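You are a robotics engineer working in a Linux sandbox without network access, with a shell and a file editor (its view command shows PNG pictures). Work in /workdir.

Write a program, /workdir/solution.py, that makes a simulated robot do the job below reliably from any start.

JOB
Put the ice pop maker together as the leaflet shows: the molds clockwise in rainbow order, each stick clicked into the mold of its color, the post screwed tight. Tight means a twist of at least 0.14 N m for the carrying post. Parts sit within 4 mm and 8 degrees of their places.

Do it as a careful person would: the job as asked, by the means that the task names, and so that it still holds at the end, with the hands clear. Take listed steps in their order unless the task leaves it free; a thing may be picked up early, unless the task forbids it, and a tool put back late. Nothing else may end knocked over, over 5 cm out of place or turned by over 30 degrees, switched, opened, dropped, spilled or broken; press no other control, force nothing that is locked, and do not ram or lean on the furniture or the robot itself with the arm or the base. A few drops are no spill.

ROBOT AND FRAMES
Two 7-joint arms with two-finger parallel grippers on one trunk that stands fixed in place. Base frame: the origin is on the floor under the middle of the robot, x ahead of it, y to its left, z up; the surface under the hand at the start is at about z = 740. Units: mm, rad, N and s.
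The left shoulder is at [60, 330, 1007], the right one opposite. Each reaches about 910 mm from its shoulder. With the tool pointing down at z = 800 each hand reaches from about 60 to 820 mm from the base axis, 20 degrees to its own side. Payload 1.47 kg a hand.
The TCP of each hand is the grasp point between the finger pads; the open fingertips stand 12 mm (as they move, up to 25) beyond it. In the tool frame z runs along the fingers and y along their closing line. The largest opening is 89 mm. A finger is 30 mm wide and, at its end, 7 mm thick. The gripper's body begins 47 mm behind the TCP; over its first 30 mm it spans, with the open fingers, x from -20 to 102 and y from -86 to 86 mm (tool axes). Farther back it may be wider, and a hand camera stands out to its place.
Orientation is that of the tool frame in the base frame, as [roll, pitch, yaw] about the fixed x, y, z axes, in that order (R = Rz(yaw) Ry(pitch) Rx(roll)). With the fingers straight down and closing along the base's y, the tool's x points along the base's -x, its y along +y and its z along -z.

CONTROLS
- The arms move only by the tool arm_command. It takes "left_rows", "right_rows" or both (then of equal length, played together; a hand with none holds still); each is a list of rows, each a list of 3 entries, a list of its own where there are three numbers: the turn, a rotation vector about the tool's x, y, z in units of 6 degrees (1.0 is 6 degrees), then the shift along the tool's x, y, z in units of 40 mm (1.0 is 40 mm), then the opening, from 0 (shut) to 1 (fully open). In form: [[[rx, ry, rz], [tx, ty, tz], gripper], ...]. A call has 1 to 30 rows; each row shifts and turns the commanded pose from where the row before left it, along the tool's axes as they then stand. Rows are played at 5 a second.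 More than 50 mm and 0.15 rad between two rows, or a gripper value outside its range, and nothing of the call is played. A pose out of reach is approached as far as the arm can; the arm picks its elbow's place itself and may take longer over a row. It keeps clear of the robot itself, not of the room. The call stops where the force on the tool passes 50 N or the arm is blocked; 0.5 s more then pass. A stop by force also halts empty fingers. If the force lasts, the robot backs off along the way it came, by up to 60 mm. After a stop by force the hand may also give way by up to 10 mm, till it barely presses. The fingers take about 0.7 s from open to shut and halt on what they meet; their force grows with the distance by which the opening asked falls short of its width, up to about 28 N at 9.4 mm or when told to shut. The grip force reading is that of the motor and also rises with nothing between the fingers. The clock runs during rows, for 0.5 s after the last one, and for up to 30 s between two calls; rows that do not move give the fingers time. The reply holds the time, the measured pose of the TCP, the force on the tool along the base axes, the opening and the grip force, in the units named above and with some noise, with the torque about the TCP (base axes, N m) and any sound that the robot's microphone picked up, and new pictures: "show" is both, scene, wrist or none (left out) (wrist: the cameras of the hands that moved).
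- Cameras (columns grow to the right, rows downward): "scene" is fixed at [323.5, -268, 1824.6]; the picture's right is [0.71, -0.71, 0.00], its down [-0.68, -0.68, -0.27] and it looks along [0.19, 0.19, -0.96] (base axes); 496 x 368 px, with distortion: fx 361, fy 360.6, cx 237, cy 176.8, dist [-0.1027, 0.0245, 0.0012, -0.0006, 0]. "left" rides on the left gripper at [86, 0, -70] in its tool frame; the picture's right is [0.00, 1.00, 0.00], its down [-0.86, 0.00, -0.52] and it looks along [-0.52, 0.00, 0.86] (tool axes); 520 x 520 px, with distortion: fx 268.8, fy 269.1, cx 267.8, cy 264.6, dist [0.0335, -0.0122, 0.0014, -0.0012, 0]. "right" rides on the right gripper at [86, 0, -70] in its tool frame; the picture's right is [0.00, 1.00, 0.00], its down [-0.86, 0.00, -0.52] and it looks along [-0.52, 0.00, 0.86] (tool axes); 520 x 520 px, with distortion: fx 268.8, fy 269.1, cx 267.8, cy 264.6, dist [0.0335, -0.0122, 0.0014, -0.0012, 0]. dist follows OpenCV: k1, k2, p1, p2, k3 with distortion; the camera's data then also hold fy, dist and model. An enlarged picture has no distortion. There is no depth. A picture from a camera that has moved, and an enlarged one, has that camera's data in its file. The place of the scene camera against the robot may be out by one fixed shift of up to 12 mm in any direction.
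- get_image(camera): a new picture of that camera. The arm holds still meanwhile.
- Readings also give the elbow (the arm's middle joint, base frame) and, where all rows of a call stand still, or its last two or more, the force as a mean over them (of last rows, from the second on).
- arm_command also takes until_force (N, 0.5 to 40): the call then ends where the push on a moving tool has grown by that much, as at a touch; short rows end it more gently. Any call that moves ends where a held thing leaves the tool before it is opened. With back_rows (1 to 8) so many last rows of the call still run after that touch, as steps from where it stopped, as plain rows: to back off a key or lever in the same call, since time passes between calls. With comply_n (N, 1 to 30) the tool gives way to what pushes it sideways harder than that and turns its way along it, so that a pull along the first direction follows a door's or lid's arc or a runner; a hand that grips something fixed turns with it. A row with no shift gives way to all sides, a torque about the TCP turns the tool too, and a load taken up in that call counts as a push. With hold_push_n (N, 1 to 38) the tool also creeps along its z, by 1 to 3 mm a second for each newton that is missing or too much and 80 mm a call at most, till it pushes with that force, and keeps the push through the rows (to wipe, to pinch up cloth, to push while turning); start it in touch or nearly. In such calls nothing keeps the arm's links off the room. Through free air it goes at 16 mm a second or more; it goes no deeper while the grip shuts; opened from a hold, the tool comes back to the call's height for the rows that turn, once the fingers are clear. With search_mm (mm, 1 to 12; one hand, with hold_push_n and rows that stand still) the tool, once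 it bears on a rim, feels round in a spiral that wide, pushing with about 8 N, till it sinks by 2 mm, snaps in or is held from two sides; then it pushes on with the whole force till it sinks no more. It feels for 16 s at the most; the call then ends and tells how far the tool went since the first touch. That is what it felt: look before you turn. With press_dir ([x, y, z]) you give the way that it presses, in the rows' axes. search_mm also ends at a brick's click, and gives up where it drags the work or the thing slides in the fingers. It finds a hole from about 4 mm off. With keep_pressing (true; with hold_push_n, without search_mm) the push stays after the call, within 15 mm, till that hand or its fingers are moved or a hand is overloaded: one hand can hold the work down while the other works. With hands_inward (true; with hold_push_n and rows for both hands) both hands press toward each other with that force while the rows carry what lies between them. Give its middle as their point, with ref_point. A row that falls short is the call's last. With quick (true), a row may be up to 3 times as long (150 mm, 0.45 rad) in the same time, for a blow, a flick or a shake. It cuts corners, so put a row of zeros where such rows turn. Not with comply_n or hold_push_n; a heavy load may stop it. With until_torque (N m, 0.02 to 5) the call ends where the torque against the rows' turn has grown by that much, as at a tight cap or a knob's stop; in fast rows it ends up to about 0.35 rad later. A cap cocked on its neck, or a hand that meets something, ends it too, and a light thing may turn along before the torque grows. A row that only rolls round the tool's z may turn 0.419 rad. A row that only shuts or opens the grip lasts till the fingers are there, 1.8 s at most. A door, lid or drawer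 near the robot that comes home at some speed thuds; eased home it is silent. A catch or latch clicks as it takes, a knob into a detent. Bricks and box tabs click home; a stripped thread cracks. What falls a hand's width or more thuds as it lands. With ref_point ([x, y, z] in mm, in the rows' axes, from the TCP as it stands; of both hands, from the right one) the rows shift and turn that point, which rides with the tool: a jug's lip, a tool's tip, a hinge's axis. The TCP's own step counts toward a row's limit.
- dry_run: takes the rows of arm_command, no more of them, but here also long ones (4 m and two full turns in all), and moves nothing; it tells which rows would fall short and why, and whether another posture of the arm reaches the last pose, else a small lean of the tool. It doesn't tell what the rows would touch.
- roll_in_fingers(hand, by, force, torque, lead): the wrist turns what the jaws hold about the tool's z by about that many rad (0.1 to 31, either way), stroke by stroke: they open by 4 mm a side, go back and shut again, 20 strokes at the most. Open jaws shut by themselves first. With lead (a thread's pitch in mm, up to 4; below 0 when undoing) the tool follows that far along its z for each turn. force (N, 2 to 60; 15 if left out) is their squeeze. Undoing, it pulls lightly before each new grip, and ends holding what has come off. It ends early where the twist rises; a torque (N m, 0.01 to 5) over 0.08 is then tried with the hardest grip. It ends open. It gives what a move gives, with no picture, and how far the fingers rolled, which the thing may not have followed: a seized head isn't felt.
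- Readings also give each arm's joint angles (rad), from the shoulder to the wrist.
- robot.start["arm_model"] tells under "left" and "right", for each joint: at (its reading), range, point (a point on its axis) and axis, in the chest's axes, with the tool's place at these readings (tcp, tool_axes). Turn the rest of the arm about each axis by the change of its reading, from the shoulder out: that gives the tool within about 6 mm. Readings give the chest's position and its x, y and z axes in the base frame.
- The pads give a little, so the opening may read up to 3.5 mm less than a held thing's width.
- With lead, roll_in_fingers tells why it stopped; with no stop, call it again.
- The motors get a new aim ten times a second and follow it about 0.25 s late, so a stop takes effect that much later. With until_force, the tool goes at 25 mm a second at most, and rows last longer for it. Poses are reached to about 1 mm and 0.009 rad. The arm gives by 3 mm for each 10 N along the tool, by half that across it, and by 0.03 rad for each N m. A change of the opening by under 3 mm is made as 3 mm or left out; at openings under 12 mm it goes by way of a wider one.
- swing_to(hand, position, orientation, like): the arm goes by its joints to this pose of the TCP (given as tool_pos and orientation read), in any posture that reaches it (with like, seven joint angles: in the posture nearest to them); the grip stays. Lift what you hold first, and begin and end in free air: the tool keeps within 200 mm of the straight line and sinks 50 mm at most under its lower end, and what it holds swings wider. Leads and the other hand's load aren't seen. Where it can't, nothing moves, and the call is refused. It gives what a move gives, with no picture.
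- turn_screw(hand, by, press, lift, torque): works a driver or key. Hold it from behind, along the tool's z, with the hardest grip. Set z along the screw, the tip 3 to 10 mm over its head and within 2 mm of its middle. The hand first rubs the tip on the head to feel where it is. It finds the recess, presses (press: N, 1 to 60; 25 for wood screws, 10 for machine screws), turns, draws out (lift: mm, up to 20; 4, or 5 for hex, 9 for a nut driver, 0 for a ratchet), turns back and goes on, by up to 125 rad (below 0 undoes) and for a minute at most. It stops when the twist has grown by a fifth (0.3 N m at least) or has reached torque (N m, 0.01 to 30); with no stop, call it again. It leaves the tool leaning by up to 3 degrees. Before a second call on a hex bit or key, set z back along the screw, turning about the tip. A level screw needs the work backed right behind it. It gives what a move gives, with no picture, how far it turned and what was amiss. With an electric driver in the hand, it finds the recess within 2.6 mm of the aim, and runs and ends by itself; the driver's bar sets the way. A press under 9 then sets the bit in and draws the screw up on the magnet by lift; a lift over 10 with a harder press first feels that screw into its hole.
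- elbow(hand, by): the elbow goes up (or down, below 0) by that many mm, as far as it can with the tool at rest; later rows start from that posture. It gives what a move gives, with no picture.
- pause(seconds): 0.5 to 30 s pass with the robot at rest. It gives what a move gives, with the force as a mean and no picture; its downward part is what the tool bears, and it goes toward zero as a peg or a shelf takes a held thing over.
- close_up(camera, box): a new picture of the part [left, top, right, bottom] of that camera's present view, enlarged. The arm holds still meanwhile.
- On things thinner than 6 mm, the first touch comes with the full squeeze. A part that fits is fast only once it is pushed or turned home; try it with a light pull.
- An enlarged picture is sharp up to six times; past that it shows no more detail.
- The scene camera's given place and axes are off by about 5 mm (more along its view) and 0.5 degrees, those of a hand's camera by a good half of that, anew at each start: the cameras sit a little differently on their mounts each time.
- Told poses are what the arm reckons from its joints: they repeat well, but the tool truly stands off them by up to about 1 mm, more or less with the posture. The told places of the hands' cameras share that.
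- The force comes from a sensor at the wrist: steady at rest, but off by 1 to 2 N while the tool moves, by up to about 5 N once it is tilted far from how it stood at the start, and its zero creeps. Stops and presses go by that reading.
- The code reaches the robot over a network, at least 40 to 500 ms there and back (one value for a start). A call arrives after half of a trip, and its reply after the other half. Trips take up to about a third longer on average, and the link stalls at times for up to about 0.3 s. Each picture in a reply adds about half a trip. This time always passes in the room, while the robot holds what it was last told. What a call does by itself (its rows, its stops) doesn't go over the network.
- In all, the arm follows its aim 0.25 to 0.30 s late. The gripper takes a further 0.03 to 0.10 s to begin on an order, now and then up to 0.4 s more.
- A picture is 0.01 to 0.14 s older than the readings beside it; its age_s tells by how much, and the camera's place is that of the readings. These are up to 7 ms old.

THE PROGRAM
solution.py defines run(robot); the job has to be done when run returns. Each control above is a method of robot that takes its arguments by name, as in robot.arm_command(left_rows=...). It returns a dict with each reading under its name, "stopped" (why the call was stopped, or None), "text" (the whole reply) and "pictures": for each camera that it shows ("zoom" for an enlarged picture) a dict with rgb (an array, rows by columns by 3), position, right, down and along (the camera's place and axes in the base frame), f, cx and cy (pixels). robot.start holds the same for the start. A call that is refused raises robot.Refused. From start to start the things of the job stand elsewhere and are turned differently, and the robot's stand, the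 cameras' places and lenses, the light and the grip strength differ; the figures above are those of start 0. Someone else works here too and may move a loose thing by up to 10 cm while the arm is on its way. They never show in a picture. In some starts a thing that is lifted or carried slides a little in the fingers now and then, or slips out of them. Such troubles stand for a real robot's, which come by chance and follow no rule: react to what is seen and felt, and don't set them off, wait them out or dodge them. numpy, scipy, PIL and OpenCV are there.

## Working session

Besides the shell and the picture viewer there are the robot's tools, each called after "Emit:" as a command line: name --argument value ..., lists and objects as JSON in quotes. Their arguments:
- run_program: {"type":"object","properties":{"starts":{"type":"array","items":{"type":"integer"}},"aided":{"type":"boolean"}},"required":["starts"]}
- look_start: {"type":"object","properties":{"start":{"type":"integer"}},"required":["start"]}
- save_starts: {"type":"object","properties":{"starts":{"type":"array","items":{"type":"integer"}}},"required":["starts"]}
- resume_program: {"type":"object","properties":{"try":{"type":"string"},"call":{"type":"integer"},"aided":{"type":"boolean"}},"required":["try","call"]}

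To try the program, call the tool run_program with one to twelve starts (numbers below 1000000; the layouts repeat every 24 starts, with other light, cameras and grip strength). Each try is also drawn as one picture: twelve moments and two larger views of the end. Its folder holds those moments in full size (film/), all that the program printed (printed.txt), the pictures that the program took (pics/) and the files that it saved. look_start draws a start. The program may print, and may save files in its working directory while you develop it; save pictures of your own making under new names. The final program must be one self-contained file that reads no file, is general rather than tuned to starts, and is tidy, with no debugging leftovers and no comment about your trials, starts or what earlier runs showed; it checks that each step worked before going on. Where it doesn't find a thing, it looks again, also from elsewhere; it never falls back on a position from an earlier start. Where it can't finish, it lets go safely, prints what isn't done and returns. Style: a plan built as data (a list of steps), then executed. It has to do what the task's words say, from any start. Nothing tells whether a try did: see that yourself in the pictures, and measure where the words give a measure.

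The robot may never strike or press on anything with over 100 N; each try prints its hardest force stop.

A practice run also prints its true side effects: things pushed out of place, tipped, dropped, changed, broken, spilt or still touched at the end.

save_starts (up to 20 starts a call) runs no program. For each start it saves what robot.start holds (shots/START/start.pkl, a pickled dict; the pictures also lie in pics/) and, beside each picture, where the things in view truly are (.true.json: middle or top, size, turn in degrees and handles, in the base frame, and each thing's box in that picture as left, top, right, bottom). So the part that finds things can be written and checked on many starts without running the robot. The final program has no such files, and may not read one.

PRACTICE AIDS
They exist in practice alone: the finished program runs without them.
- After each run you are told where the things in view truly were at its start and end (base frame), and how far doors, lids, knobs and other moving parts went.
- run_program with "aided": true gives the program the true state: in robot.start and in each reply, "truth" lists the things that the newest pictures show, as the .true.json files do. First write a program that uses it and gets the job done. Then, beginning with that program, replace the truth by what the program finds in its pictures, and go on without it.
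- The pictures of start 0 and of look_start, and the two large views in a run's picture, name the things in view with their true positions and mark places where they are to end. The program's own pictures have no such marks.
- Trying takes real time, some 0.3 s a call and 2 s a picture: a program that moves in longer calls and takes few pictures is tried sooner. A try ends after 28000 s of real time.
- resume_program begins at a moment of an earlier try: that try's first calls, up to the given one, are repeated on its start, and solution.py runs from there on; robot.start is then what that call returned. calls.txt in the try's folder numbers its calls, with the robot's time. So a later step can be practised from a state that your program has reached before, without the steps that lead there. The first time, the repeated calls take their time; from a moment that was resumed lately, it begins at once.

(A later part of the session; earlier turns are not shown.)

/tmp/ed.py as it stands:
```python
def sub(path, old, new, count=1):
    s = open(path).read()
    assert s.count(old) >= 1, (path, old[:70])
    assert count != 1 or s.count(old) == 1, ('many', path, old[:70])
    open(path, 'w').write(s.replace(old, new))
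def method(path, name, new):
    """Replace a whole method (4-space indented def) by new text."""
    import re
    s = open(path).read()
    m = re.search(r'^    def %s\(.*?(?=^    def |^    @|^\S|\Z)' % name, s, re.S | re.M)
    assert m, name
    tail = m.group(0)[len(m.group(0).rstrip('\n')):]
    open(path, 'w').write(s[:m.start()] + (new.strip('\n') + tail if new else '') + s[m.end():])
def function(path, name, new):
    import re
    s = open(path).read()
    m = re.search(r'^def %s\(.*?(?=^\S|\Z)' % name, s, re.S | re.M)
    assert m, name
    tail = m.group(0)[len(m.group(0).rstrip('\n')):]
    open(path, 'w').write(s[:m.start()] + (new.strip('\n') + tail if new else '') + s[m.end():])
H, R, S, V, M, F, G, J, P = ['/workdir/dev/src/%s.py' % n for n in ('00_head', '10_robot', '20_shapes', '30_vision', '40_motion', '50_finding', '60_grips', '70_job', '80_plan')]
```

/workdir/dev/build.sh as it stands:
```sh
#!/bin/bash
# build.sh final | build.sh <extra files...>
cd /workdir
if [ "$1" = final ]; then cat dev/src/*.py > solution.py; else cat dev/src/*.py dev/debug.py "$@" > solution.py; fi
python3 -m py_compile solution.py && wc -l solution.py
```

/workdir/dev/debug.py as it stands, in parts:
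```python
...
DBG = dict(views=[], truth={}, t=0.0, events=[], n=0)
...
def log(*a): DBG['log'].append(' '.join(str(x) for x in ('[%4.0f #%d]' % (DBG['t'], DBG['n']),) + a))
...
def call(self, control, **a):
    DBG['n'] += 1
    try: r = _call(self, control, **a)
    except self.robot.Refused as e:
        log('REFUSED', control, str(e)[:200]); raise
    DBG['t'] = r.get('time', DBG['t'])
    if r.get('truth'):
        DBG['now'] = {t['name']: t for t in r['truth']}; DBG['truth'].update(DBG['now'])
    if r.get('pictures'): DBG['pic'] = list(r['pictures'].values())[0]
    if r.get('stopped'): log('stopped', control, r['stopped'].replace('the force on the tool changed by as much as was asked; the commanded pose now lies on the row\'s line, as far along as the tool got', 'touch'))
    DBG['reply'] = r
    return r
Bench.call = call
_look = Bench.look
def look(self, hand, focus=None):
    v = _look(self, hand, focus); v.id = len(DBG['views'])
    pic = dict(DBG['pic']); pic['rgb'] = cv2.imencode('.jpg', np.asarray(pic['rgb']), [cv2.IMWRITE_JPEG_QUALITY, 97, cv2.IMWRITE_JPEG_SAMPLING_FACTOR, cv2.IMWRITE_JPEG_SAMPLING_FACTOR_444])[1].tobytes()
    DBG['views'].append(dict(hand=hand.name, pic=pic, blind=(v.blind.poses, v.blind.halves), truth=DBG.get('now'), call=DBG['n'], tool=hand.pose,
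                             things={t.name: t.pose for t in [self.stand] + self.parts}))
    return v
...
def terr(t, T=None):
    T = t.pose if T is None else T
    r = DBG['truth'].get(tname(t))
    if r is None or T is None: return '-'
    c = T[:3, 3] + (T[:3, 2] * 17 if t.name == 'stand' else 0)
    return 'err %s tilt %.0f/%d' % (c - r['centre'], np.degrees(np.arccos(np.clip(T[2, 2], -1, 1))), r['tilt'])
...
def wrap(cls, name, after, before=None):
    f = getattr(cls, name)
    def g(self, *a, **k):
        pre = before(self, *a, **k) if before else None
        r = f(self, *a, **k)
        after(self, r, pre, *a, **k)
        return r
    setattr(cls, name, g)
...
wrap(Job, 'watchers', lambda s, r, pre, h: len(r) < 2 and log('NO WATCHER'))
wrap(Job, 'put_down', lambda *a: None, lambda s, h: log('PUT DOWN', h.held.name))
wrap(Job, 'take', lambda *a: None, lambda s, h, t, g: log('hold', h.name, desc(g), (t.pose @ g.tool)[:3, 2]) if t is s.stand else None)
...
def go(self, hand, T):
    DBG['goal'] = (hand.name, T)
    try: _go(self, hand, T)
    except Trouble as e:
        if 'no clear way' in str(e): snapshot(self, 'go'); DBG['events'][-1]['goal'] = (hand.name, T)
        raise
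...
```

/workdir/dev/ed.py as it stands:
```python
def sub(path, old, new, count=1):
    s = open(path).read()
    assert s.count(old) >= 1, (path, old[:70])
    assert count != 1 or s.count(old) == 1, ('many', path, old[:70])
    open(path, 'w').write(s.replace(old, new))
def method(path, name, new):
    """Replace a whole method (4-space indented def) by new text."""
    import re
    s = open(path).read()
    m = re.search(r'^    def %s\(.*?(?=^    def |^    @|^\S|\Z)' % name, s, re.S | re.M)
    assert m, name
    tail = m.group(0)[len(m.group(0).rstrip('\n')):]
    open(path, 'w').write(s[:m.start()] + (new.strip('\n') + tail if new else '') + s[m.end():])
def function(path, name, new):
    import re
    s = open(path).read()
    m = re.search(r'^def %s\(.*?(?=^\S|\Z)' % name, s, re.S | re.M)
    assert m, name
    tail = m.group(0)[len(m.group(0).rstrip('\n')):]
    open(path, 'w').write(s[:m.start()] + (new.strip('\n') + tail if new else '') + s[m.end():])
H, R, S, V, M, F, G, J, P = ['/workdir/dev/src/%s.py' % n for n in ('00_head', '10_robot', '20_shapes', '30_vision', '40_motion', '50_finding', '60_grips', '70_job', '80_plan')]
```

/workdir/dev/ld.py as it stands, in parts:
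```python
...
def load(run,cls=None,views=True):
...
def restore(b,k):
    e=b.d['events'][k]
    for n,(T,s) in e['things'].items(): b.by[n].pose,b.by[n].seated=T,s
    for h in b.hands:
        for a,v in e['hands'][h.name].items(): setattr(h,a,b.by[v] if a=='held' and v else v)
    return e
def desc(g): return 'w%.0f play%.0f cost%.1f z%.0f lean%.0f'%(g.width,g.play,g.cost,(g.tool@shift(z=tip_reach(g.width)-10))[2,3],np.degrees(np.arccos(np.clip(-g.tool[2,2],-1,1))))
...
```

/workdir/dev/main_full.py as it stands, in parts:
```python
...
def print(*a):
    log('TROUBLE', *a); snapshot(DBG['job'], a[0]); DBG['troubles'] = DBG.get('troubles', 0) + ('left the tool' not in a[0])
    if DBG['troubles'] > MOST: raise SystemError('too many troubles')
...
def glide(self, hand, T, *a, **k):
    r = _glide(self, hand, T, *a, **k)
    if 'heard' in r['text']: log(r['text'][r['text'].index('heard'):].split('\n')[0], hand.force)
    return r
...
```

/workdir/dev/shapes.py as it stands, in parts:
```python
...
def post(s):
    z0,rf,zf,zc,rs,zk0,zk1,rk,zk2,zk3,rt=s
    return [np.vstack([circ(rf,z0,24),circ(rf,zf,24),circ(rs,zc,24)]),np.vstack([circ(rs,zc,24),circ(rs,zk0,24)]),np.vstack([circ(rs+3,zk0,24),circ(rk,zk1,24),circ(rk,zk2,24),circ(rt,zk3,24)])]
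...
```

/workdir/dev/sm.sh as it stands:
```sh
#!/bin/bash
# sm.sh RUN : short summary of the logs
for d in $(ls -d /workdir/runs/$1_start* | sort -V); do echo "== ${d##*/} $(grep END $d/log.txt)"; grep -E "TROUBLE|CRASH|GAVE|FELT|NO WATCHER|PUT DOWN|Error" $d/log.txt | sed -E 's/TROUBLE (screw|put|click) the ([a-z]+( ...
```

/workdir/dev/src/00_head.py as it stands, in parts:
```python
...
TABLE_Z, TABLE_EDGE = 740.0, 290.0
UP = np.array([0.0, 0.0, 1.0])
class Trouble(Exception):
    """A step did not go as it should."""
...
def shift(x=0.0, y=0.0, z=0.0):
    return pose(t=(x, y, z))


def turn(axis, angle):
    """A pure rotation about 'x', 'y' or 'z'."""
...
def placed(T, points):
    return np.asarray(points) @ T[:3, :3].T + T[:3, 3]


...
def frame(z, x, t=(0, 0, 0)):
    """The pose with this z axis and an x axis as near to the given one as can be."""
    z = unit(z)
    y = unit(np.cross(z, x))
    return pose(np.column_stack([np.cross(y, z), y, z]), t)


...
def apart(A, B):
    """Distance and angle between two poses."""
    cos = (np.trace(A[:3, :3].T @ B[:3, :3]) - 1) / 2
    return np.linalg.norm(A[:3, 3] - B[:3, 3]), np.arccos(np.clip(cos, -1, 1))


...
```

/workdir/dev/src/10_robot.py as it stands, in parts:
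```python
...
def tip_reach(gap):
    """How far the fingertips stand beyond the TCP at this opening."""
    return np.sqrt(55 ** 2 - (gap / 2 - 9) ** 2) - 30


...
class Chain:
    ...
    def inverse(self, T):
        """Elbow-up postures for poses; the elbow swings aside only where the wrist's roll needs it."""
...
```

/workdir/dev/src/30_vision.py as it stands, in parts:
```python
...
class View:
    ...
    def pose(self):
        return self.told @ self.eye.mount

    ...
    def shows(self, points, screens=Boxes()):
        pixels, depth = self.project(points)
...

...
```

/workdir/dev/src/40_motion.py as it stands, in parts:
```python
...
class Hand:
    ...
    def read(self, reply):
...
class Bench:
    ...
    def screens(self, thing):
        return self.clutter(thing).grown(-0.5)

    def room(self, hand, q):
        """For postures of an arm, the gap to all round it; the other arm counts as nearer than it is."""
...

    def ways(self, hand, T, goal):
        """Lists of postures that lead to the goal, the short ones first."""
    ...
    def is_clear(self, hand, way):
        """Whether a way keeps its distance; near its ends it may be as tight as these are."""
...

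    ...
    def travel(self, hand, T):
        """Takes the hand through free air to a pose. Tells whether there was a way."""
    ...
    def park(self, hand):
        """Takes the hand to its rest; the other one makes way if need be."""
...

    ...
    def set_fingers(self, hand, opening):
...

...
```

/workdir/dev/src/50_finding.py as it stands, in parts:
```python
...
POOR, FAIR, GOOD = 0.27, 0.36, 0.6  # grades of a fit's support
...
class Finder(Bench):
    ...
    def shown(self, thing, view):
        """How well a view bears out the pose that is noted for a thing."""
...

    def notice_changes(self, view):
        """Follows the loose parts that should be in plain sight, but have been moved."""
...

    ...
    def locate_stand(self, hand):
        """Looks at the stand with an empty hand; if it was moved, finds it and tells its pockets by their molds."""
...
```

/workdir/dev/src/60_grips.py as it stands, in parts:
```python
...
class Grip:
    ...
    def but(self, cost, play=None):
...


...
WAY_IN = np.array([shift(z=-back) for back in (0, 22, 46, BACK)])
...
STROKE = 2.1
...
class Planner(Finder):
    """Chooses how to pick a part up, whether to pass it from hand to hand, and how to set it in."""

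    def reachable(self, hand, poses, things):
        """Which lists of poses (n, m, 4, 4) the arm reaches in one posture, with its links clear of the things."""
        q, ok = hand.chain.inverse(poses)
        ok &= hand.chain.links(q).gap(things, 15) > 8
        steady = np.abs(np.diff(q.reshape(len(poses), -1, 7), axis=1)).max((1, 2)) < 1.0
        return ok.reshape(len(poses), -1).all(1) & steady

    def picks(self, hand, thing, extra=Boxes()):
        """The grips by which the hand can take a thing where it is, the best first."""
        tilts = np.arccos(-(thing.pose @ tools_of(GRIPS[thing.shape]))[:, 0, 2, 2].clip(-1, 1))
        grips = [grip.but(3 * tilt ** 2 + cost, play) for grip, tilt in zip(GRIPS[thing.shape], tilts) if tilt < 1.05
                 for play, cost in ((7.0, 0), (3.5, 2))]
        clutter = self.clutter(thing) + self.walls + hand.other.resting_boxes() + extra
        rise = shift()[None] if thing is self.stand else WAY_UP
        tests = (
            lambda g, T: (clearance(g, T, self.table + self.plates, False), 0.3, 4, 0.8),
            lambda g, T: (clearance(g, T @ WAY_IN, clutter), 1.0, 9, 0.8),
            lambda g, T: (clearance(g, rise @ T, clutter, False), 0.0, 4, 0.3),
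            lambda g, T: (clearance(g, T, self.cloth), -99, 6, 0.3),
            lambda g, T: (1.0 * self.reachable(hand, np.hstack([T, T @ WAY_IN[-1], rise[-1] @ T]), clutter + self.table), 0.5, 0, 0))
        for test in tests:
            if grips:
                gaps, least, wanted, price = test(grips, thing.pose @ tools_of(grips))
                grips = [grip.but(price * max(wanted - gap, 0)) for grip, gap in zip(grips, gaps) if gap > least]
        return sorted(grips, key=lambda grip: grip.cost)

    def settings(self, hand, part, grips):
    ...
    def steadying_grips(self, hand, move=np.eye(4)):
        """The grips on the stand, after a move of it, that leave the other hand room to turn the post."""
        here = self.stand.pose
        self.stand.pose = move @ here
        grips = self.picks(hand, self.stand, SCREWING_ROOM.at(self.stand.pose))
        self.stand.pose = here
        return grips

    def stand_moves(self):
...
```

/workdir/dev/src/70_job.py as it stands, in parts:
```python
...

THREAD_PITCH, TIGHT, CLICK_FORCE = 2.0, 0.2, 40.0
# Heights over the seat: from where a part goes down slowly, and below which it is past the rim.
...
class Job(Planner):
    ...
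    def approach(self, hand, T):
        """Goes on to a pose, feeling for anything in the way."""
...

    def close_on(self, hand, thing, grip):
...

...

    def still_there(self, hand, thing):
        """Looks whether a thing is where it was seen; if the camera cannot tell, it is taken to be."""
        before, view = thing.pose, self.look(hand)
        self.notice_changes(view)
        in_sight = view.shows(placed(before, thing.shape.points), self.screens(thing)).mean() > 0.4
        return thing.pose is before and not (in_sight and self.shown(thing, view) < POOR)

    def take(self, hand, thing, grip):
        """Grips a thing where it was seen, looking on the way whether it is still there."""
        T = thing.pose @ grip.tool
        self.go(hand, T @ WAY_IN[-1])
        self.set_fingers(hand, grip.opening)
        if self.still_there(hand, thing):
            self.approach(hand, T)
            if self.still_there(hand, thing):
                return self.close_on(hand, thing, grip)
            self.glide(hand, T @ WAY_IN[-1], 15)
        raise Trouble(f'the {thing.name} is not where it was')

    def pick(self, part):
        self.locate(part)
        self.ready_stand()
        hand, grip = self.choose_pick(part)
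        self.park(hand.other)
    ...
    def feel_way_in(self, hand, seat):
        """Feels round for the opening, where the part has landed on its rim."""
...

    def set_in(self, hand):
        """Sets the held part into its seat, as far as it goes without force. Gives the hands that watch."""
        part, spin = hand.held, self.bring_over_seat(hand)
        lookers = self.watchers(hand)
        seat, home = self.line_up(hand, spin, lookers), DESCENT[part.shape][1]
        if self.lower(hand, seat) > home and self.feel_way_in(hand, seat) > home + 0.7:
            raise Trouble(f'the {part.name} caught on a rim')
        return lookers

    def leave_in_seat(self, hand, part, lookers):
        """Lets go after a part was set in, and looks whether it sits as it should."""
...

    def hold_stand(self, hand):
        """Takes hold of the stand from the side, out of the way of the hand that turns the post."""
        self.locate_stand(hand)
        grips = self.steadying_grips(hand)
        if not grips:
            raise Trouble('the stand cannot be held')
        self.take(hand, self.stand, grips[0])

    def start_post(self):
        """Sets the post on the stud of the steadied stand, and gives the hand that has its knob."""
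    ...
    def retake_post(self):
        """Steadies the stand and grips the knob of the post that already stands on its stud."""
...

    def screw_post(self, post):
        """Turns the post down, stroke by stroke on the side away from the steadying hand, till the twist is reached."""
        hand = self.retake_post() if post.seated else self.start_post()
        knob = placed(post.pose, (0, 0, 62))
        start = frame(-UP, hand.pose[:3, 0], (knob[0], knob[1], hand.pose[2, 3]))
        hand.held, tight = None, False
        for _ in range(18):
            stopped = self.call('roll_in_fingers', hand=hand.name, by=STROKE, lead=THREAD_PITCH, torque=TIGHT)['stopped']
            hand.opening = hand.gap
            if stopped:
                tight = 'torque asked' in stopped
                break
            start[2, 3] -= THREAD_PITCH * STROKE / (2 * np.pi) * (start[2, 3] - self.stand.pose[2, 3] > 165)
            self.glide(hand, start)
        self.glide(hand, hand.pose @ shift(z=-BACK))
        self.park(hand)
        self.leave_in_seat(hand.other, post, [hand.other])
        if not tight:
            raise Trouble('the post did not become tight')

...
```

```bash
cd /workdir && cat > dev/t6.py <<'E'
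exec(open('dev/ld.py').read())
b=load('016_start8')
np.set_printoptions(precision=2)
for k,e in enumerate(b.d['events']):
    if e['why']=='go':
        restore(b,k); h=getattr(b,e['goal'][0]); T=e['goal'][1]; q,ok=h.chain.inverse(T)
        print('from',h.joints,'to',q[0],'room',b.room(h,q))
        W=b.ways(h,T,q[0]); print(len(W),sum(b.is_clear(h,w) for w in W))
        best=max(W,key=lambda w:b.room(h,np.vstack([np.linspace(a,c,20) for a,c in zip(w,w[1:])])).min())
        print(np.array(best), b.room(h,np.vstack([np.linspace(a,c,8) for a,c in zip(best,best[1:])])).round())
        h.joints=h.chain.inverse(h.rest)[0][0]; h.pose=h.rest; W=b.ways(h,T,q[0]); print('from rest',len(W),sum(b.is_clear(h,w) for w in W))
        print([(desc(g),(b.stand.pose@g.tool)[:3,2].round(1).tolist()) for g in b.steadying_grips(h)[:12]])
E
python3 dev/t6.py
```

```text
from [ 0.8   0.46  0.05  1.39  0.04  1.34 -2.31] to [ 1.22  0.68  0.    1.54 -0.67  1.17 -1.01] room [23.27]
129 0
[[ 0.8   0.46  0.05  1.39  0.04  1.34 -2.31]
 [ 0.   -0.54  0.    2.27 -0.    1.41  0.  ]
 [ 1.22  0.68  0.    1.54 -0.67  1.17 -1.01]] [30. 30. 30. 30. 30. 30. 30. 30. 30. 30. 30. 30. 30. 30. 16. 23.]
from rest 141 0
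[('w50 play7 cost1.3 z27 lean36', [0.5, 0.3, -0.8]), ('w50 play7 cost1.3 z27 lean36', [-0.2, -0.5, -0.8]), ('w50 play7 cost1.7 z27 lean42', [-0.2, -0.6, -0.7]), ('w50 play7 cost2.2 z27 lean48', [-0.3, -0.7, -0.7]), ('w50 play4 cost3.3 z27 lean36', [0.5, 0.3, -0.8]), ('w50 play4 cost3.3 z27 lean36', [-0.2, -0.5, -0.8]), ('w50 play4 cost3.7 z27 lean42', [-0.2, -0.6, -0.7]), ('w50 play4 cost4.2 z27 lean48', [-0.3, -0.7, -0.7])]
from [ 0.35  0.78  0.05  1.11  0.66  1.61 -2.1 ] to [ 1.22  0.68  0.    1.54 -0.67  1.17 -1.01] room [27.96]
105 0
[[ 0.35  0.78  0.05  1.11  0.66  1.61 -2.1 ]
 [ 0.   -0.54  0.    2.27 -0.    1.41  0.  ]
 [ 1.22  0.68  0.    1.54 -0.67  1.17 -1.01]] [30. 30. 30. 30. 30. 30. 30. 30. 30. 30. 30. 30. 30. 30. 17. 28.]
from rest 141 0
[('w50 play7 cost1.3 z27 lean36', [0.5, 0.3, -0.8]), ('w50 play7 cost1.3 z27 lean36', [-0.2, -0.5, -0.8]), ('w50 play7 cost1.7 z27 lean42', [-0.2, -0.6, -0.7]), ('w50 play7 cost2.2 z27 lean48', [-0.3, -0.7, -0.7]), ('w50 play4 cost3.3 z27 lean36', [0.5, 0.3, -0.8]), ('w50 play4 cost3.3 z27 lean36', [-0.2, -0.5, -0.8]), ('w50 play4 cost3.7 z27 lean42', [-0.2, -0.6, -0.7]), ('w50 play4 cost4.2 z27 lean48', [-0.3, -0.7, -0.7])]
```

```bash
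cd /workdir && cat > dev/e1.py <<'E'
exec(open('dev/ed.py').read())
sub(G,'''    """Chooses how to pick a part up, whether to pass it from hand to hand, and how to set it in."""
''','''    """Chooses how to pick a part up, whether to pass it from hand to hand, and how to set it in."""

    def __init__(self, robot):
        super().__init__(robot)
        self.shunned = []

    def setbacks(self, T):
        """How often a grip near this tool pose has gone wrong."""
        return sum(distance < 15 and angle < 0.4 for distance, angle in (apart(T, U) for U in self.shunned))
''')
sub(G,"""                grips = [grip.but(price * max(wanted - gap, 0)) for grip, gap in zip(grips, gaps) if gap > least]
        return sorted(grips, key=lambda grip: grip.cost)
""","""                grips = [grip.but(price * max(wanted - gap, 0)) for grip, gap in zip(grips, gaps) if gap > least]
        return sorted((grip.but(3 * self.setbacks(thing.pose @ grip.tool)) for grip in grips), key=lambda grip: grip.cost)
""")
sub(G,"""        self.stand.pose = here
        return grips
""","""        self.stand.pose = here
        return sorted(grips, key=lambda grip: grip.cost + 3 * max(hand.side * (move @ here @ grip.tool)[1, 2], 0))
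""")
sub(G,"that leave the other hand room to turn the post.\"\"\"","that leave room to turn the post; first those from the hand's side.\"\"\"")
method(J,'still_there','''
    def still_there(self, hand, thing):
        """Looks whether a thing is where it was seen; if the camera is too low or blocked to tell, it is taken to be."""
        before, view = thing.pose, self.look(hand)
        if view.pose[2, 3] < TABLE_Z + 75:
            return True
        self.notice_changes(view)
        in_sight = view.shows(placed(before, thing.shape.points), self.screens(thing)).mean() > 0.4
        return thing.pose is before and not (in_sight and self.shown(thing, view) < POOR)
''')
method(J,'take','''
    def take(self, hand, thing, grip):
        """Grips a thing where it was seen, looking on the way whether it is still there."""
        T = thing.pose @ grip.tool
        self.shunned.append(T)
        self.go(hand, T @ WAY_IN[-1])
        self.set_fingers(hand, grip.opening)
        if not self.still_there(hand, thing):
            raise Trouble(f'the {thing.name} is not where it was')
        self.approach(hand, T)
        if not self.still_there(hand, thing):
            self.glide(hand, T @ WAY_IN[-1], 15)
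            raise Trouble(f'the {thing.name} is not where it was')
        self.close_on(hand, thing, grip)
        self.shunned.pop()
''')
method(J,'hold_stand','''
    def hold_stand(self, hand):
        """Takes hold of the stand from the side, out of the way of the hand that turns the post."""
        self.locate_stand(hand)
        for grip in self.steadying_grips(hand)[:8]:
            if self.travel(hand, self.stand.pose @ grip.tool @ WAY_IN[-1]):
                return self.take(hand, self.stand, grip)
        raise Trouble('the stand cannot be held')
''')
method(J,'screw_post','''
    def post_is_down(self, hand):
        """Touches the knob from above with shut fingers, to feel whether the post has gone all the way down."""
        top = frame(-UP, hand.pose[:3, 0], placed(self.stand.pose @ self.post.seat, (0, 0, 74 + tip_reach(0))))
        self.glide(hand, shift(z=18) @ top)
        self.set_fingers(hand, 0)
        self.glide(hand, shift(z=-6) @ top, 1.5, until_force=3)
        height = (hand.pose - top)[2, 3]
        self.glide(hand, shift(z=50) @ top)
        return height < 3.2

    def screw_post(self, post):
        """Turns the post down, stroke by stroke on the side away from the steadying hand, till the twist is reached.

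        A post that was started before is first turned back by a stroke, in case it is cocked."""
        again = post.seated
        hand = self.retake_post() if again else self.start_post()
        knob = placed(post.pose, (0, 0, 62))
        start = frame(-UP, hand.pose[:3, 0], (knob[0], knob[1], hand.pose[2, 3]))
        hand.held, tight = None, False
        if again or apart(hand.pose, start)[1] > 0.04:
            self.set_fingers(hand, KNOB_OPENING)
            if again:
                self.glide(hand, start @ turn('z', STROKE))
                self.set_fingers(hand, 0)
            self.glide(hand, start, 5)
        for _ in range(18):
            stopped = self.call('roll_in_fingers', hand=hand.name, by=STROKE, lead=THREAD_PITCH, torque=TIGHT)['stopped']
            hand.opening = hand.gap
            if stopped:
                tight = 'torque asked' in stopped
                break
            start[2, 3] -= THREAD_PITCH * STROKE / (2 * np.pi) * (start[2, 3] - self.stand.pose[2, 3] > 165)
            self.glide(hand, start)
        self.set_fingers(hand, KNOB_OPENING)
        down = self.post_is_down(hand)
        self.park(hand)
        self.leave_in_seat(hand.other, post, [hand.other])
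        if not (tight and down):
            raise Trouble('the post is not screwed home')
''')
sub(J,"THREAD_PITCH, TIGHT, CLICK_FORCE = 2.0, 0.2, 40.0","THREAD_PITCH, TIGHT, KNOB_OPENING, CLICK_FORCE = 2.0, 0.2, 44.0, 40.0")
sub(J,"self.feel_way_in(hand, seat) > home + 0.7","self.feel_way_in(hand, seat) > home + 2.8")
sub('dev/debug.py',"wrap(Job, 'put_down'","wrap(Job, 'post_is_down', lambda s, r, pre, h: log('post down', r, '%.1f' % DBG['touch'], terr(s.post, s.stand.pose @ s.post.seat)))\nwrap(Job, 'put_down'")
sub('dev/debug.py',"    DBG['reply'] = r\n","    DBG['reply'] = r\n    if a.get('until_force') == 3: DBG['touch'] = r[[k for k in a if 'rows' in k][0][:-5] + '_tool_pos'][2] - 740 - 168 - tip_reach(0)\n")
E
python3 dev/e1.py && grep -n "_go = Bench.go" -A8 dev/debug.py | head -3; dev/build.sh dev/main_full.py
```

```text
79:_go = Bench.go
80-def go(self, hand, T):
81-    DBG['goal'] = (hand.name, T)
1978 solution.py
```

Emit:
run_program --starts '[8,13]' --aided true

```text
start 8: the program ran to its end; ended at 1227 s after 638 calls; force stops 0; side effects: none; picture: runs/018_start8/film.png
truly, at the start (base frame, mm): ice pop stand middle [635.0, -8.0, 757.0], turned -92.0 degrees; red mold middle [668.0, 154.0, 789.0], turned -154.0 degrees; orange mold middle [530.0, 135.0, 752.0], turned -90.0 degrees; yellow mold middle [740.0, 169.0, 789.0], turned -25.0 degrees; green mold middle [540.0, 246.0, 752.0], turned -104.0 degrees; blue mold middle [824.0, 407.0, 761.0], turned -57.0 degrees; red stick middle [596.0, -389.0, 764.0], turned 17.0 degrees; orange stick middle [804.0, -224.0, 761.0], turned -25.0 degrees; yellow stick middle [599.0, -269.0, 765.0], turned -19.0 degrees; green stick middle [689.0, -194.0, 765.0],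 turned -7.0 degrees; blue stick middle [782.0, -333.0, 765.0], turned 157.0 degrees; carrying post middle [774.0, 264.0, 759.0], turned 34.0 degrees; stick board middle [690.0, -257.0, 774.0], turned -85.0 degrees; mold board middle [688.0, 257.0, 750.0], turned -90.0 degrees
truly, at the end (base frame, mm): ice pop stand middle [551.0, 22.0, 757.0], turned -92.0 degrees; red mold middle [611.0, 20.0, 788.0], turned -92.0 degrees; orange mold middle [567.0, -35.0, 788.0], turned 15.0 degrees; yellow mold middle [503.0, -11.0, 788.0], turned -56.0 degrees; green mold middle [506.0, 59.0, 788.0], turned -128.0 degrees; blue mold middle [572.0, 78.0, 788.0], turned -20.0 degrees; red stick middle [611.0, 20.0, 823.0], turned 89.0 degrees; orange stick middle [567.0, -35.0, 823.0], turned 15.0 degrees; yellow stick middle [503.0, -11.0, 823.0], turned -56.0 degrees; green stick middle [506.0, 59.0, 823.0], turned -127.0 degrees; blue stick middle [572.0, 78.0, 823.0], turned 160.0 degrees; carrying post middle [551.0, 22.0, 834.0], turned -159.0 degrees; stick board middle [689.0, -257.0, 774.0], turned -86.0 degrees; mold board middle [688.0, 257.0, 750.0], turned -90.0 degrees

start 13: the program ran to its end; ended at 1150 s after 598 calls; force stops 0; side effects: none; picture: runs/018_start13/film.png
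truly, at the start (base frame, mm): ice pop stand middle [635.0, -87.0, 757.0], turned 168.0 degrees; red mold middle [520.0, 188.0, 763.0], turned -130.0 degrees; orange mold middle [646.0, 258.0, 789.0], turned 133.0 degrees; yellow mold middle [795.0, 41.0, 780.0], turned 57.0 degrees; green mold middle [695.0, 68.0, 789.0], turned 84.0 degrees; blue mold middle [731.0, 176.0, 789.0], turned -56.0 degrees; red stick middle [556.0, -433.0, 757.0], turned -150.0 degrees; orange stick middle [571.0, -242.0, 757.0], turned -153.0 degrees; yellow stick middle [569.0, -318.0, 760.0], turned -49.0 degrees; green stick middle [700.0, -312.0, 765.0], turned -20.0 degrees; blue stick middle [643.0, -498.0, 760.0], turned -48.0 degrees; carrying post middle [592.0, 255.0, 756.0], turned -31.0 degrees; stick board middle [688.0, -353.0, 774.0], turned -90.0 degrees; mold board middle [690.0, 164.0, 750.0], turned -94.0 degrees
truly, at the end (base frame, mm): ice pop stand middle [511.0, -49.0, 757.0], turned 168.0 degrees; red mold middle [562.0, -80.0, 788.0], turned 60.0 degrees; orange mold middle [499.0, -106.0, 788.0], turned -12.0 degrees; yellow mold middle [453.0, -55.0, 788.0], turned 96.0 degrees; green mold middle [488.0, 6.0, 788.0], turned 23.0 degrees; blue mold middle [556.0, -10.0, 788.0], turned 132.0 degrees; red stick middle [562.0, -80.0, 823.0], turned 58.0 degrees; orange stick middle [499.0, -106.0, 823.0], turned -12.0 degrees; yellow stick middle [453.0, -55.0, 823.0], turned -84.0 degrees; green stick middle [488.0, 6.0, 823.0], turned -156.0 degrees; blue stick middle [556.0, -10.0, 823.0], turned 131.0 degrees; carrying post middle [511.0, -49.0, 834.0], turned -105.0 degrees; stick board middle [688.0, -353.0, 775.0], turned -90.0 degrees
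```

```bash
cd /workdir && dev/sm.sh 018; grep -h "post down" runs/018*/log.txt
```

```text
== 018_start8 [1227 #638] END 11 cpu 139 MB 306
[ 862 #426] yellow stick: there is no way to take the yellow stick
== 018_start13 [1150 #598] END 11 cpu 136 MB 308
[ 133 #57] post: the stand is not where it was
[ 376 #143] post down True 0.2 err [ 0.4  1.1 -0.8] tilt 0/0
[ 340 #123] post down True 0.2 err [-0.4  0.  -0.5] tilt 0/0
```

Emit:
run_program --starts '[14,15,16,17,18,19,20,21]' --aided true

```text
start 14: the program ran to its end; ended at 1040 s after 546 calls; force stops 0; side effects: none; picture: runs/019_start14/film.png
truly, at the start (base frame, mm): ice pop stand middle [685.0, -29.0, 757.0], turned -180.0 degrees; red mold middle [687.0, 230.0, 789.0], turned 135.0 degrees; orange mold middle [594.0, 227.0, 789.0], turned 89.0 degrees; yellow mold middle [825.0, 173.0, 752.0], turned -114.0 degrees; green mold middle [831.0, 255.0, 752.0], turned -91.0 degrees; blue mold middle [679.0, 308.0, 789.0], turned -127.0 degrees; red stick middle [551.0, -331.0, 757.0], turned 165.0 degrees; orange stick middle [662.0, -460.0, 757.0], turned 69.0 degrees; yellow stick middle [547.0, -408.0, 757.0], turned 43.0 degrees; green stick middle [710.0, -267.0, 801.0], turned -88.0 degrees; blue stick middle [768.0, -444.0, 760.0], turned -48.0 degrees; carrying post middle [565.0, 289.0, 759.0], turned -120.0 degrees; stick board middle [688.0, -303.0, 774.0], turned -90.0 degrees
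truly, at the end (base frame, mm): ice pop stand middle [550.0, -14.0, 757.0], turned -179.0 degrees; red mold middle [606.0, -30.0, 788.0], turned -107.0 degrees; orange mold middle [551.0, -72.0, 788.0], turned 1.0 degrees; yellow mold middle [495.0, -33.0, 788.0], turned 109.0 degrees; green mold middle [514.0, 34.0, 788.0], turned 37.0 degrees; blue mold middle [583.0, 36.0, 788.0], turned 145.0 degrees; red stick middle [606.0, -30.0, 823.0], turned 74.0 degrees; orange stick middle [551.0, -72.0, 823.0], turned 1.0 degrees; yellow stick middle [495.0, -33.0, 823.0], turned -71.0 degrees; green stick middle [514.0, 34.0, 823.0], turned 36.0 degrees; blue stick middle [583.0, 36.0, 823.0], turned 145.0 degrees; carrying post middle [550.0, -14.0, 834.0], turned -166.0 degrees; stick board middle [688.0, -303.0, 775.0], turned -90.0 degrees; mold board middle [670.0, 216.0, 750.0], turned -91.0 degrees

start 15: the program ran to its end; ended at 1264 s after 616 calls; force stops 0; side effects: none; picture: runs/019_start15/film.png
truly, at the start (base frame, mm): ice pop stand middle [651.0, 62.0, 757.0], turned 177.0 degrees; red mold middle [684.0, 358.0, 789.0], turned 152.0 degrees; orange mold middle [475.0, 424.0, 752.0], turned 89.0 degrees; yellow mold middle [794.0, 341.0, 753.0], turned 123.0 degrees; green mold middle [643.0, 485.0, 752.0], turned 17.0 degrees; blue mold middle [602.0, 233.0, 789.0], turned 144.0 degrees; red stick middle [504.0, -270.0, 757.0], turned 7.0 degrees; orange stick middle [765.0, -269.0, 761.0], turned -31.0 degrees; yellow stick middle [588.0, -203.0, 803.0], turned -90.0 degrees; green stick middle [551.0, -113.0, 765.0], turned -31.0 degrees; blue stick middle [639.0, -267.0, 765.0], turned -28.0 degrees; carrying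 post middle [745.0, 248.0, 759.0], turned 109.0 degrees; stick board middle [638.0, -203.0, 774.0], turned -90.0 degrees
truly, at the end (base frame, mm): ice pop stand middle [491.0, 62.0, 757.0], turned 177.0 degrees; red mold middle [547.0, 41.0, 788.0], turned -111.0 degrees; orange mold middle [488.0, 3.0, 788.0], turned 177.0 degrees; yellow mold middle [434.0, 48.0, 788.0], turned -75.0 degrees; green mold middle [459.0, 112.0, 788.0], turned 33.0 degrees; blue mold middle [529.0, 107.0, 788.0], turned -40.0 degrees; red stick middle [547.0, 41.0, 823.0], turned 69.0 degrees; orange stick middle [488.0, 3.0, 823.0], turned -3.0 degrees; yellow stick middle [434.0, 48.0, 823.0], turned 105.0 degrees; green stick middle [459.0, 112.0, 823.0], turned -148.0 degrees; blue stick middle [529.0, 107.0, 823.0], turned 141.0 degrees; carrying post middle [491.0, 62.0, 834.0], turned -50.0 degrees; mold board middle [638.0, 307.0, 750.0], turned -90.0 degrees; stick board middle [638.0, -203.0, 774.0], turned -90.0 degrees

start 16: the program ran to its end; ended at 1007 s after 557 calls; force stops 0; side effects: none; picture: runs/019_start16/film.png
truly, at the start (base frame, mm): ice pop stand middle [519.0, 91.0, 757.0], turned 83.0 degrees; red mold middle [657.0, 415.0, 789.0], turned -16.0 degrees; orange mold middle [588.0, 462.0, 789.0], turned -24.0 degrees; yellow mold middle [501.0, 358.0, 789.0], turned -170.0 degrees; green mold middle [686.0, 264.0, 789.0], turned -102.0 degrees; blue mold middle [647.0, 350.0, 789.0], turned 137.0 degrees; red stick middle [440.0, -105.0, 757.0], turned 166.0 degrees; orange stick middle [688.0, -112.0, 765.0], turned -32.0 degrees; yellow stick middle [461.0, -207.0, 757.0], turned 98.0 degrees; green stick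 middle [586.0, -242.0, 765.0], turned -153.0 degrees; blue stick middle [582.0, -142.0, 765.0], turned 14.0 degrees; carrying post middle [701.0, 466.0, 754.0], turned -76.0 degrees; mold board middle [588.0, 357.0, 750.0], turned -90.0 degrees; stick board middle [588.0, -153.0, 774.0], turned -90.0 degrees
truly, at the end (base frame, mm): ice pop stand middle [491.0, 77.0, 757.0], turned 83.0 degrees; red mold middle [543.0, 105.0, 788.0], turned 119.0 degrees; orange mold middle [534.0, 36.0, 788.0], turned -133.0 degrees; yellow mold middle [467.0, 23.0, 788.0], turned 155.0 degrees; green mold middle [432.0, 82.0, 788.0], turned 83.0 degrees; blue mold middle [480.0, 134.0, 788.0], turned -169.0 degrees; red stick middle [543.0, 105.0, 823.0], turned 120.0 degrees; orange stick middle [534.0, 36.0, 823.0], turned 47.0 degrees; yellow stick middle [467.0, 23.0, 823.0], turned -24.0 degrees; green stick middle [432.0, 82.0, 823.0], turned -97.0 degrees; blue stick middle [480.0, 134.0, 823.0], turned -171.0 degrees; carrying post middle [491.0, 77.0, 834.0], turned -123.0 degrees; mold board middle [588.0, 357.0, 750.0], turned -90.0 degrees; stick board middle [588.0, -153.0, 774.0], turned -90.0 degrees

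start 17: the program ran to its end; ended at 988 s after 517 calls; force stops 0; side effects: none; picture: runs/019_start17/film.png
truly, at the start (base frame, mm): ice pop stand middle [660.0, -114.0, 757.0], turned -82.0 degrees; red mold middle [727.0, 107.0, 789.0], turned -145.0 degrees; orange mold middle [594.0, 113.0, 789.0], turned 49.0 degrees; yellow mold middle [619.0, 196.0, 789.0], turned 9.0 degrees; green mold middle [628.0, 252.0, 789.0], turned -173.0 degrees; blue mold middle [689.0, 311.0, 761.0], turned -76.0 degrees; red stick middle [588.0, -421.0, 803.0], turned -90.0 degrees; orange stick middle [766.0, -398.0, 760.0], turned 11.0 degrees; yellow stick middle [508.0, -323.0, 757.0], turned 87.0 degrees; green stick middle [588.0, -285.0, 803.0], turned -90.0 degrees; blue stick middle [713.0, -483.0, 757.0], turned -32.0 degrees; carrying post middle [748.0, 180.0, 758.0], turned -62.0 degrees; mold board middle [642.0, 134.0, 750.0], turned -86.0 degrees; stick board middle [638.0, -353.0, 774.0], turned -90.0 degrees
truly, at the end (base frame, mm): ice pop stand middle [490.0, -84.0, 757.0], turned -82.0 degrees; red mold middle [549.0, -76.0, 788.0], turned 99.0 degrees; orange mold middle [516.0, -137.0, 788.0], turned -153.0 degrees; yellow mold middle [449.0, -125.0, 788.0], turned 134.0 degrees; green mold middle [439.0, -57.0, 788.0], turned -119.0 degrees; blue mold middle [502.0, -26.0, 788.0], turned 170.0 degrees; red stick middle [549.0, -76.0, 823.0], turned -79.0 degrees; orange stick middle [516.0, -137.0, 823.0], turned 27.0 degrees; yellow stick middle [449.0, -125.0, 823.0], turned -47.0 degrees; green stick middle [439.0, -57.0, 823.0], turned 62.0 degrees; blue stick middle [502.0, -26.0, 823.0], turned 168.0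 degrees; carrying post middle [490.0, -84.0, 834.0], turned -115.0 degrees; stick board middle [638.0, -353.0, 774.0], turned -90.0 degrees

start 18: the program ran to its end; ended at 1086 s after 541 calls; force stops 0; side effects: none; picture: runs/019_start18/film.png
truly, at the start (base frame, mm): ice pop stand middle [537.0, -41.0, 757.0], turned 75.0 degrees; red mold middle [718.0, 232.0, 789.0], turned 123.0 degrees; orange mold middle [599.0, 152.0, 789.0], turned -23.0 degrees; yellow mold middle [735.0, 17.0, 752.0], turned 17.0 degrees; green mold middle [659.0, 105.0, 789.0], turned -84.0 degrees; blue mold middle [588.0, 207.0, 789.0], turned -2.0 degrees; red stick middle [512.0, -358.0, 760.0], turned -44.0 degrees; orange stick middle [662.0, -444.0, 757.0], turned -148.0 degrees; yellow stick middle [514.0, -283.0, 757.0], turned -55.0 degrees; green stick middle [757.0, -379.0, 760.0], turned 38.0 degrees; blue stick middle [642.0, -331.0, 765.0], turned -35.0 degrees; carrying post middle [704.0, 328.0, 756.0], turned 55.0 degrees; stick board middle [641.0, -291.0, 774.0], turned -93.0 degrees
truly, at the end (base frame, mm): ice pop stand middle [530.0, -40.0, 757.0], turned 75.0 degrees; red mold middle [586.0, -19.0, 788.0], turned -69.0 degrees; orange mold middle [567.0, -84.0, 788.0], turned -141.0 degrees; yellow mold middle [498.0, -89.0, 788.0], turned -32.0 degrees; green mold middle [472.0, -26.0, 788.0], turned -105.0 degrees; blue mold middle [527.0, 19.0, 788.0], turned -177.0 degrees; red stick middle [586.0, -19.0, 823.0], turned 112.0 degrees; orange stick middle [567.0, -84.0, 823.0], turned 38.0 degrees; yellow stick middle [498.0, -89.0, 823.0], turned -31.0 degrees; green stick middle [472.0, -26.0, 823.0], turned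 -105.0 degrees; blue stick middle [527.0, 19.0, 823.0], turned -176.0 degrees; carrying post middle [530.0, -40.0, 834.0], turned -140.0 degrees; stick board middle [641.0, -291.0, 775.0], turned -93.0 degrees; mold board middle [638.0, 207.0, 750.0], turned -90.0 degrees

start 19: the program ran to its end; ended at 1225 s after 648 calls; force stops 0; side effects: none; picture: runs/019_start19/film.png
truly, at the start (base frame, mm): ice pop stand middle [658.0, 106.0, 757.0], turned 66.0 degrees; red mold middle [716.0, 328.0, 789.0], turned 27.0 degrees; orange mold middle [617.0, 382.0, 789.0], turned -112.0 degrees; yellow mold middle [579.0, 325.0, 789.0], turned -175.0 degrees; green mold middle [655.0, 268.0, 789.0], turned -107.0 degrees; blue mold middle [797.0, 419.0, 760.0], turned 98.0 degrees; red stick middle [522.0, -214.0, 765.0], turned -135.0 degrees; orange stick middle [641.0, -185.0, 765.0], turned -15.0 degrees; yellow stick middle [506.0, -142.0, 757.0], turned -102.0 degrees; green stick middle [626.0, -80.0, 765.0], turned -14.0 degrees; blue stick middle [732.0, -247.0, 766.0], turned 169.0 degrees; carrying post middle [693.0, 512.0, 754.0], turned 89.0 degrees; stick board middle [633.0, -181.0, 774.0], turned -87.0 degrees; mold board middle [638.0, 357.0, 750.0], turned -90.0 degrees
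truly, at the end (base frame, mm): ice pop stand middle [510.0, 70.0, 757.0], turned 68.0 degrees; red mold middle [568.0, 83.0, 788.0], turned -77.0 degrees; orange mold middle [541.0, 21.0, 788.0], turned -149.0 degrees; yellow mold middle [473.0, 25.0, 788.0], turned 139.0 degrees; green mold middle [455.0, 93.0, 788.0], turned -113.0 degrees; blue mold middle [515.0, 129.0, 788.0], turned 176.0 degrees; red stick middle [568.0, 83.0, 823.0], turned 104.0 degrees; orange stick middle [541.0, 21.0, 823.0], turned 33.0 degrees; yellow stick middle [473.0, 25.0, 823.0], turned -40.0 degrees; green stick middle [455.0, 93.0, 823.0], turned -113.0 degrees; blue stick middle [515.0, 129.0, 823.0], turned 176.0 degrees; carrying post middle [510.0, 70.0, 834.0], turned 57.0 degrees; mold board middle [638.0, 357.0, 750.0], turned -90.0 degrees; stick board middle [633.0, -181.0, 774.0], turned -87.0 degrees

start 20: the program ran to its end; ended at 1486 s after 637 calls; force stops 0; side effects: none; picture: runs/019_start20/film.png
truly, at the start (base frame, mm): ice pop stand middle [566.0, 69.0, 757.0], turned 101.0 degrees; red mold middle [792.0, 398.0, 762.0], turned 104.0 degrees; orange mold middle [636.0, 211.0, 789.0], turned -46.0 degrees; yellow mold middle [619.0, 368.0, 789.0], turned 135.0 degrees; green mold middle [776.0, 134.0, 761.0], turned 123.0 degrees; blue mold middle [472.0, 340.0, 752.0], turned 97.0 degrees; red stick middle [496.0, -166.0, 757.0], turned 3.0 degrees; orange stick middle [635.0, -101.0, 765.0], turned 154.0 degrees; yellow stick middle [543.0, -248.0, 765.0], turned 173.0 degrees; green stick middle [736.0, -307.0, 766.0], turned -27.0 degrees; blue stick middle [665.0, -312.0, 765.0], turned -109.0 degrees; carrying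 post middle [530.0, 270.0, 759.0], turned 91.0 degrees; mold board middle [638.0, 307.0, 750.0], turned -90.0 degrees; stick board middle [638.0, -203.0, 774.0], turned -90.0 degrees
truly, at the end (base frame, mm): ice pop stand middle [510.0, 49.0, 757.0], turned 104.0 degrees; red mold middle [565.0, 26.0, 788.0], turned 68.0 degrees; orange mold middle [507.0, -10.0, 788.0], turned -4.0 degrees; yellow mold middle [453.0, 35.0, 788.0], turned 103.0 degrees; green mold middle [479.0, 98.0, 788.0], turned -148.0 degrees; blue mold middle [548.0, 93.0, 788.0], turned -40.0 degrees; red stick middle [565.0, 26.0, 823.0], turned 68.0 degrees; orange stick middle [507.0, -10.0, 823.0], turned -4.0 degrees; yellow stick middle [453.0, 35.0, 823.0], turned -76.0 degrees; green stick middle [479.0, 98.0, 823.0], turned -150.0 degrees; blue stick middle [548.0, 93.0, 823.0], turned 139.0 degrees; carrying post middle [510.0, 49.0, 834.0], turned -81.0 degrees; mold board middle [638.0, 307.0, 750.0], turned -90.0 degrees; stick board middle [638.0, -203.0, 774.0], turned -90.0 degrees

start 21: the program ran to its end; ended at 1200 s after 573 calls; force stops 0; side effects: none; picture: runs/019_start21/film.png
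truly, at the start (base frame, mm): ice pop stand middle [542.0, -2.0, 757.0], turned -160.0 degrees; red mold middle [707.0, 284.0, 789.0], turned 22.0 degrees; orange mold middle [541.0, 201.0, 789.0], turned -45.0 degrees; yellow mold middle [601.0, 269.0, 789.0], turned 42.0 degrees; green mold middle [728.0, 151.0, 789.0], turned 74.0 degrees; blue mold middle [718.0, 349.0, 789.0], turned 171.0 degrees; red stick middle [516.0, -210.0, 757.0], turned -97.0 degrees; orange stick middle [748.0, -365.0, 757.0], turned 94.0 degrees; yellow stick middle [516.0, -344.0, 757.0], turned -88.0 degrees; green stick middle [750.0, -170.0, 766.0], turned 157.0 degrees; blue stick middle [769.0, -272.0, 760.0], turned -24.0 degrees; carrying post middle [647.0, 364.0, 758.0], turned 80.0 degrees; stick board middle [638.0, -253.0, 774.0], turned -90.0 degrees
truly, at the end (base frame, mm): ice pop stand middle [551.0, -31.0, 757.0], turned -160.0 degrees; red mold middle [610.0, -28.0, 788.0], turned 92.0 degrees; orange mold middle [572.0, -86.0, 788.0], turned 20.0 degrees; yellow mold middle [506.0, -68.0, 788.0], turned -52.0 degrees; green mold middle [503.0, 1.0, 788.0], turned 56.0 degrees; blue mold middle [568.0, 25.0, 788.0], turned 164.0 degrees; red stick middle [610.0, -28.0, 823.0], turned 93.0 degrees; orange stick middle [572.0, -86.0, 823.0], turned 20.0 degrees; yellow stick middle [506.0, -68.0, 823.0], turned -53.0 degrees; green stick middle [503.0, 1.0, 823.0], turned -124.0 degrees; blue stick middle [568.0, 25.0, 823.0], turned 164.0 degrees; carrying post middle [551.0, -31.0, 834.0], turned -121.0 degrees; stick board middle [638.0, -253.0, 775.0], turned -90.0 degrees; mold board middle [638.0, 257.0, 750.0], turned -90.0 degrees
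```

```bash
cd /workdir; dev/sm.sh 019; grep -h "post down" runs/019*/log.txt | cut -c1-60; for d in runs/019*; do echo -n "$(grep -c 'heard: snap' $d/log.txt) "; done; echo; grep -h "heard" runs/019*/log.txt | grep -v snap; grep -B3 -A3 "no way to take" runs/018_start8/log.txt | cut -c1-170
```

```text
== 019_start14 [1040 #546] END 11 cpu 132 MB 298
== 019_start15 [1264 #616] END 11 cpu 148 MB 301
[ 386 #138] red mold: the red mold slipped out of the left hand
[ 861 #395] orange stick: the right hand missed the orange stick
== 019_start16 [1007 #557] END 11 cpu 146 MB 304
[ 872 #484] blue stick: the right arm was stopped: stopped (right hand): the arm was blocked (forearm on something outside); the c
[ 891 #493] blue stick: the right arm was stopped: stopped (right hand): the arm was blocked; the commanded pose is now the measur
[ 898 #496] PUT DOWN blue stick
[ 985 #541] FELT 2.1 [-3.   0.7  8.1] [-1.1  0.8  5.5] [ 0.1  0.7 -0.6] time: 985.0
== 019_start17 [ 988 #517] END 11 cpu 146 MB 291
[ 730 #364] yellow stick: the yellow stick is not where it was
== 019_start18 [1086 #541] END 11 cpu 132 MB 296
== 019_start19 [1225 #648] END 11 cpu 158 MB 300
[ 196 #92] post: the post cannot be brought over its seat
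[ 221 #109] post: the left hand missed the stand
[ 223 #110] PUT DOWN post
[ 868 #441] orange stick: there is no clear way for the right hand
[1039 #538] green stick: the right arm was stopped: stopped (right hand): the arm was blocked (forearm on something outside); the 
== 019_start20 [1486 #637] END 11 cpu 155 MB 285
[ 664 #259] FELT 2.9 [-0.8  0.6 -0.3] [-0.6  2.  26.3] [ 0.1  0.4 -0.4] time: 664.2
[ 768 #303] FELT 2.7 [ 1.  -4.6  8. ] [ 1.7 -1.1 25.5] [-0.7  0.1 -0.3] time: 768.2
[1071 #452] yellow stick: the right arm was stopped: stopped (right hand): the arm was blocked; the commanded pose is now the meas
[1097 #463] yellow stick: the stand is not where it was
[1107 #466] PUT DOWN yellow stick
[1323 #561] FELT 2.3 [ 0.2 -1.1  6.6] [ 0.7 -2.4  3. ] [ 0.1 -0.3 -0.2] time: 1322.8
[1464 #624] FELT 3.6 [-1.3 -0.6  1.5] [ 0.5 -5.3  6.3] [0.6 0.9 0.2] time: 1463.9
== 019_start21 [1200 #573] END 11 cpu 155 MB 295
[ 668 #291] red stick: the right hand missed the red stick
[ 896 #417] yellow stick: SLIP
[ 341 #125] post down True 0.1 err [ 0.5 -1.1 -0.6] tilt 0/0
[ 358 #121] post down True 0.2 err [ 0.5 -0.2 -0.5] tilt 0/0
[ 312 #127] post down True 0.3 err [ 0.2  1.9 -0.5] tilt 0/0
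[ 336 #121] post down True -0.2 err [ 1.6  0.2 -0.7] tilt 0/
[ 356 #121] post down True 0.0 err [ 0.3 -0.3 -1.2] tilt 0/0
[ 471 #204] post down True 0.1 err [ 0.8  0.2 -0.4] tilt 0/0
[ 385 #122] post down True 0.2 err [-1.6 -0.7 -0.9] tilt 0/0
[ 353 #121] post down True -0.6 err [-0.7  1.7 -0.5] tilt 0/
5 5 5 5 5 5 4 5 
[ 854 #421] stand True [121, 122] [0.1 0.4 0. ] [-0. -0.  0.] err [-0.  -0.2 -0.6] tilt 0/0
[ 854 #421] seat orange stick True [121, 122] 0.70 [-0.3 -0.2  1.2] [ 0.2  0.  -1.2] err [-0.1 -0.3 -1.4] tilt 0/0
[ 862 #426] located yellow stick err [-0.1 -0.3  0.6] tilt 90/90 ['123:0.87', '124:0.87']
[ 862 #426] TROUBLE click the yellow stick into its mold: there is no way to take the yellow stick
[ 873 #431] located yellow stick err [ 0.  -0.2  0.6] tilt 90/90 ['125:0.88', '126:0.87']
[ 876 #433] stand True [127] [-2.2 -0.6  0. ] [-0.  -0.  -1.4] err [-0.5  2.  -0.6] tilt 0/0
[ 899 #447] stand True [130] [ 2.7  1.1 -0. ] [-0.  0.  2.] err [-0.4 -0.6 -0.6] tilt 0/0
```

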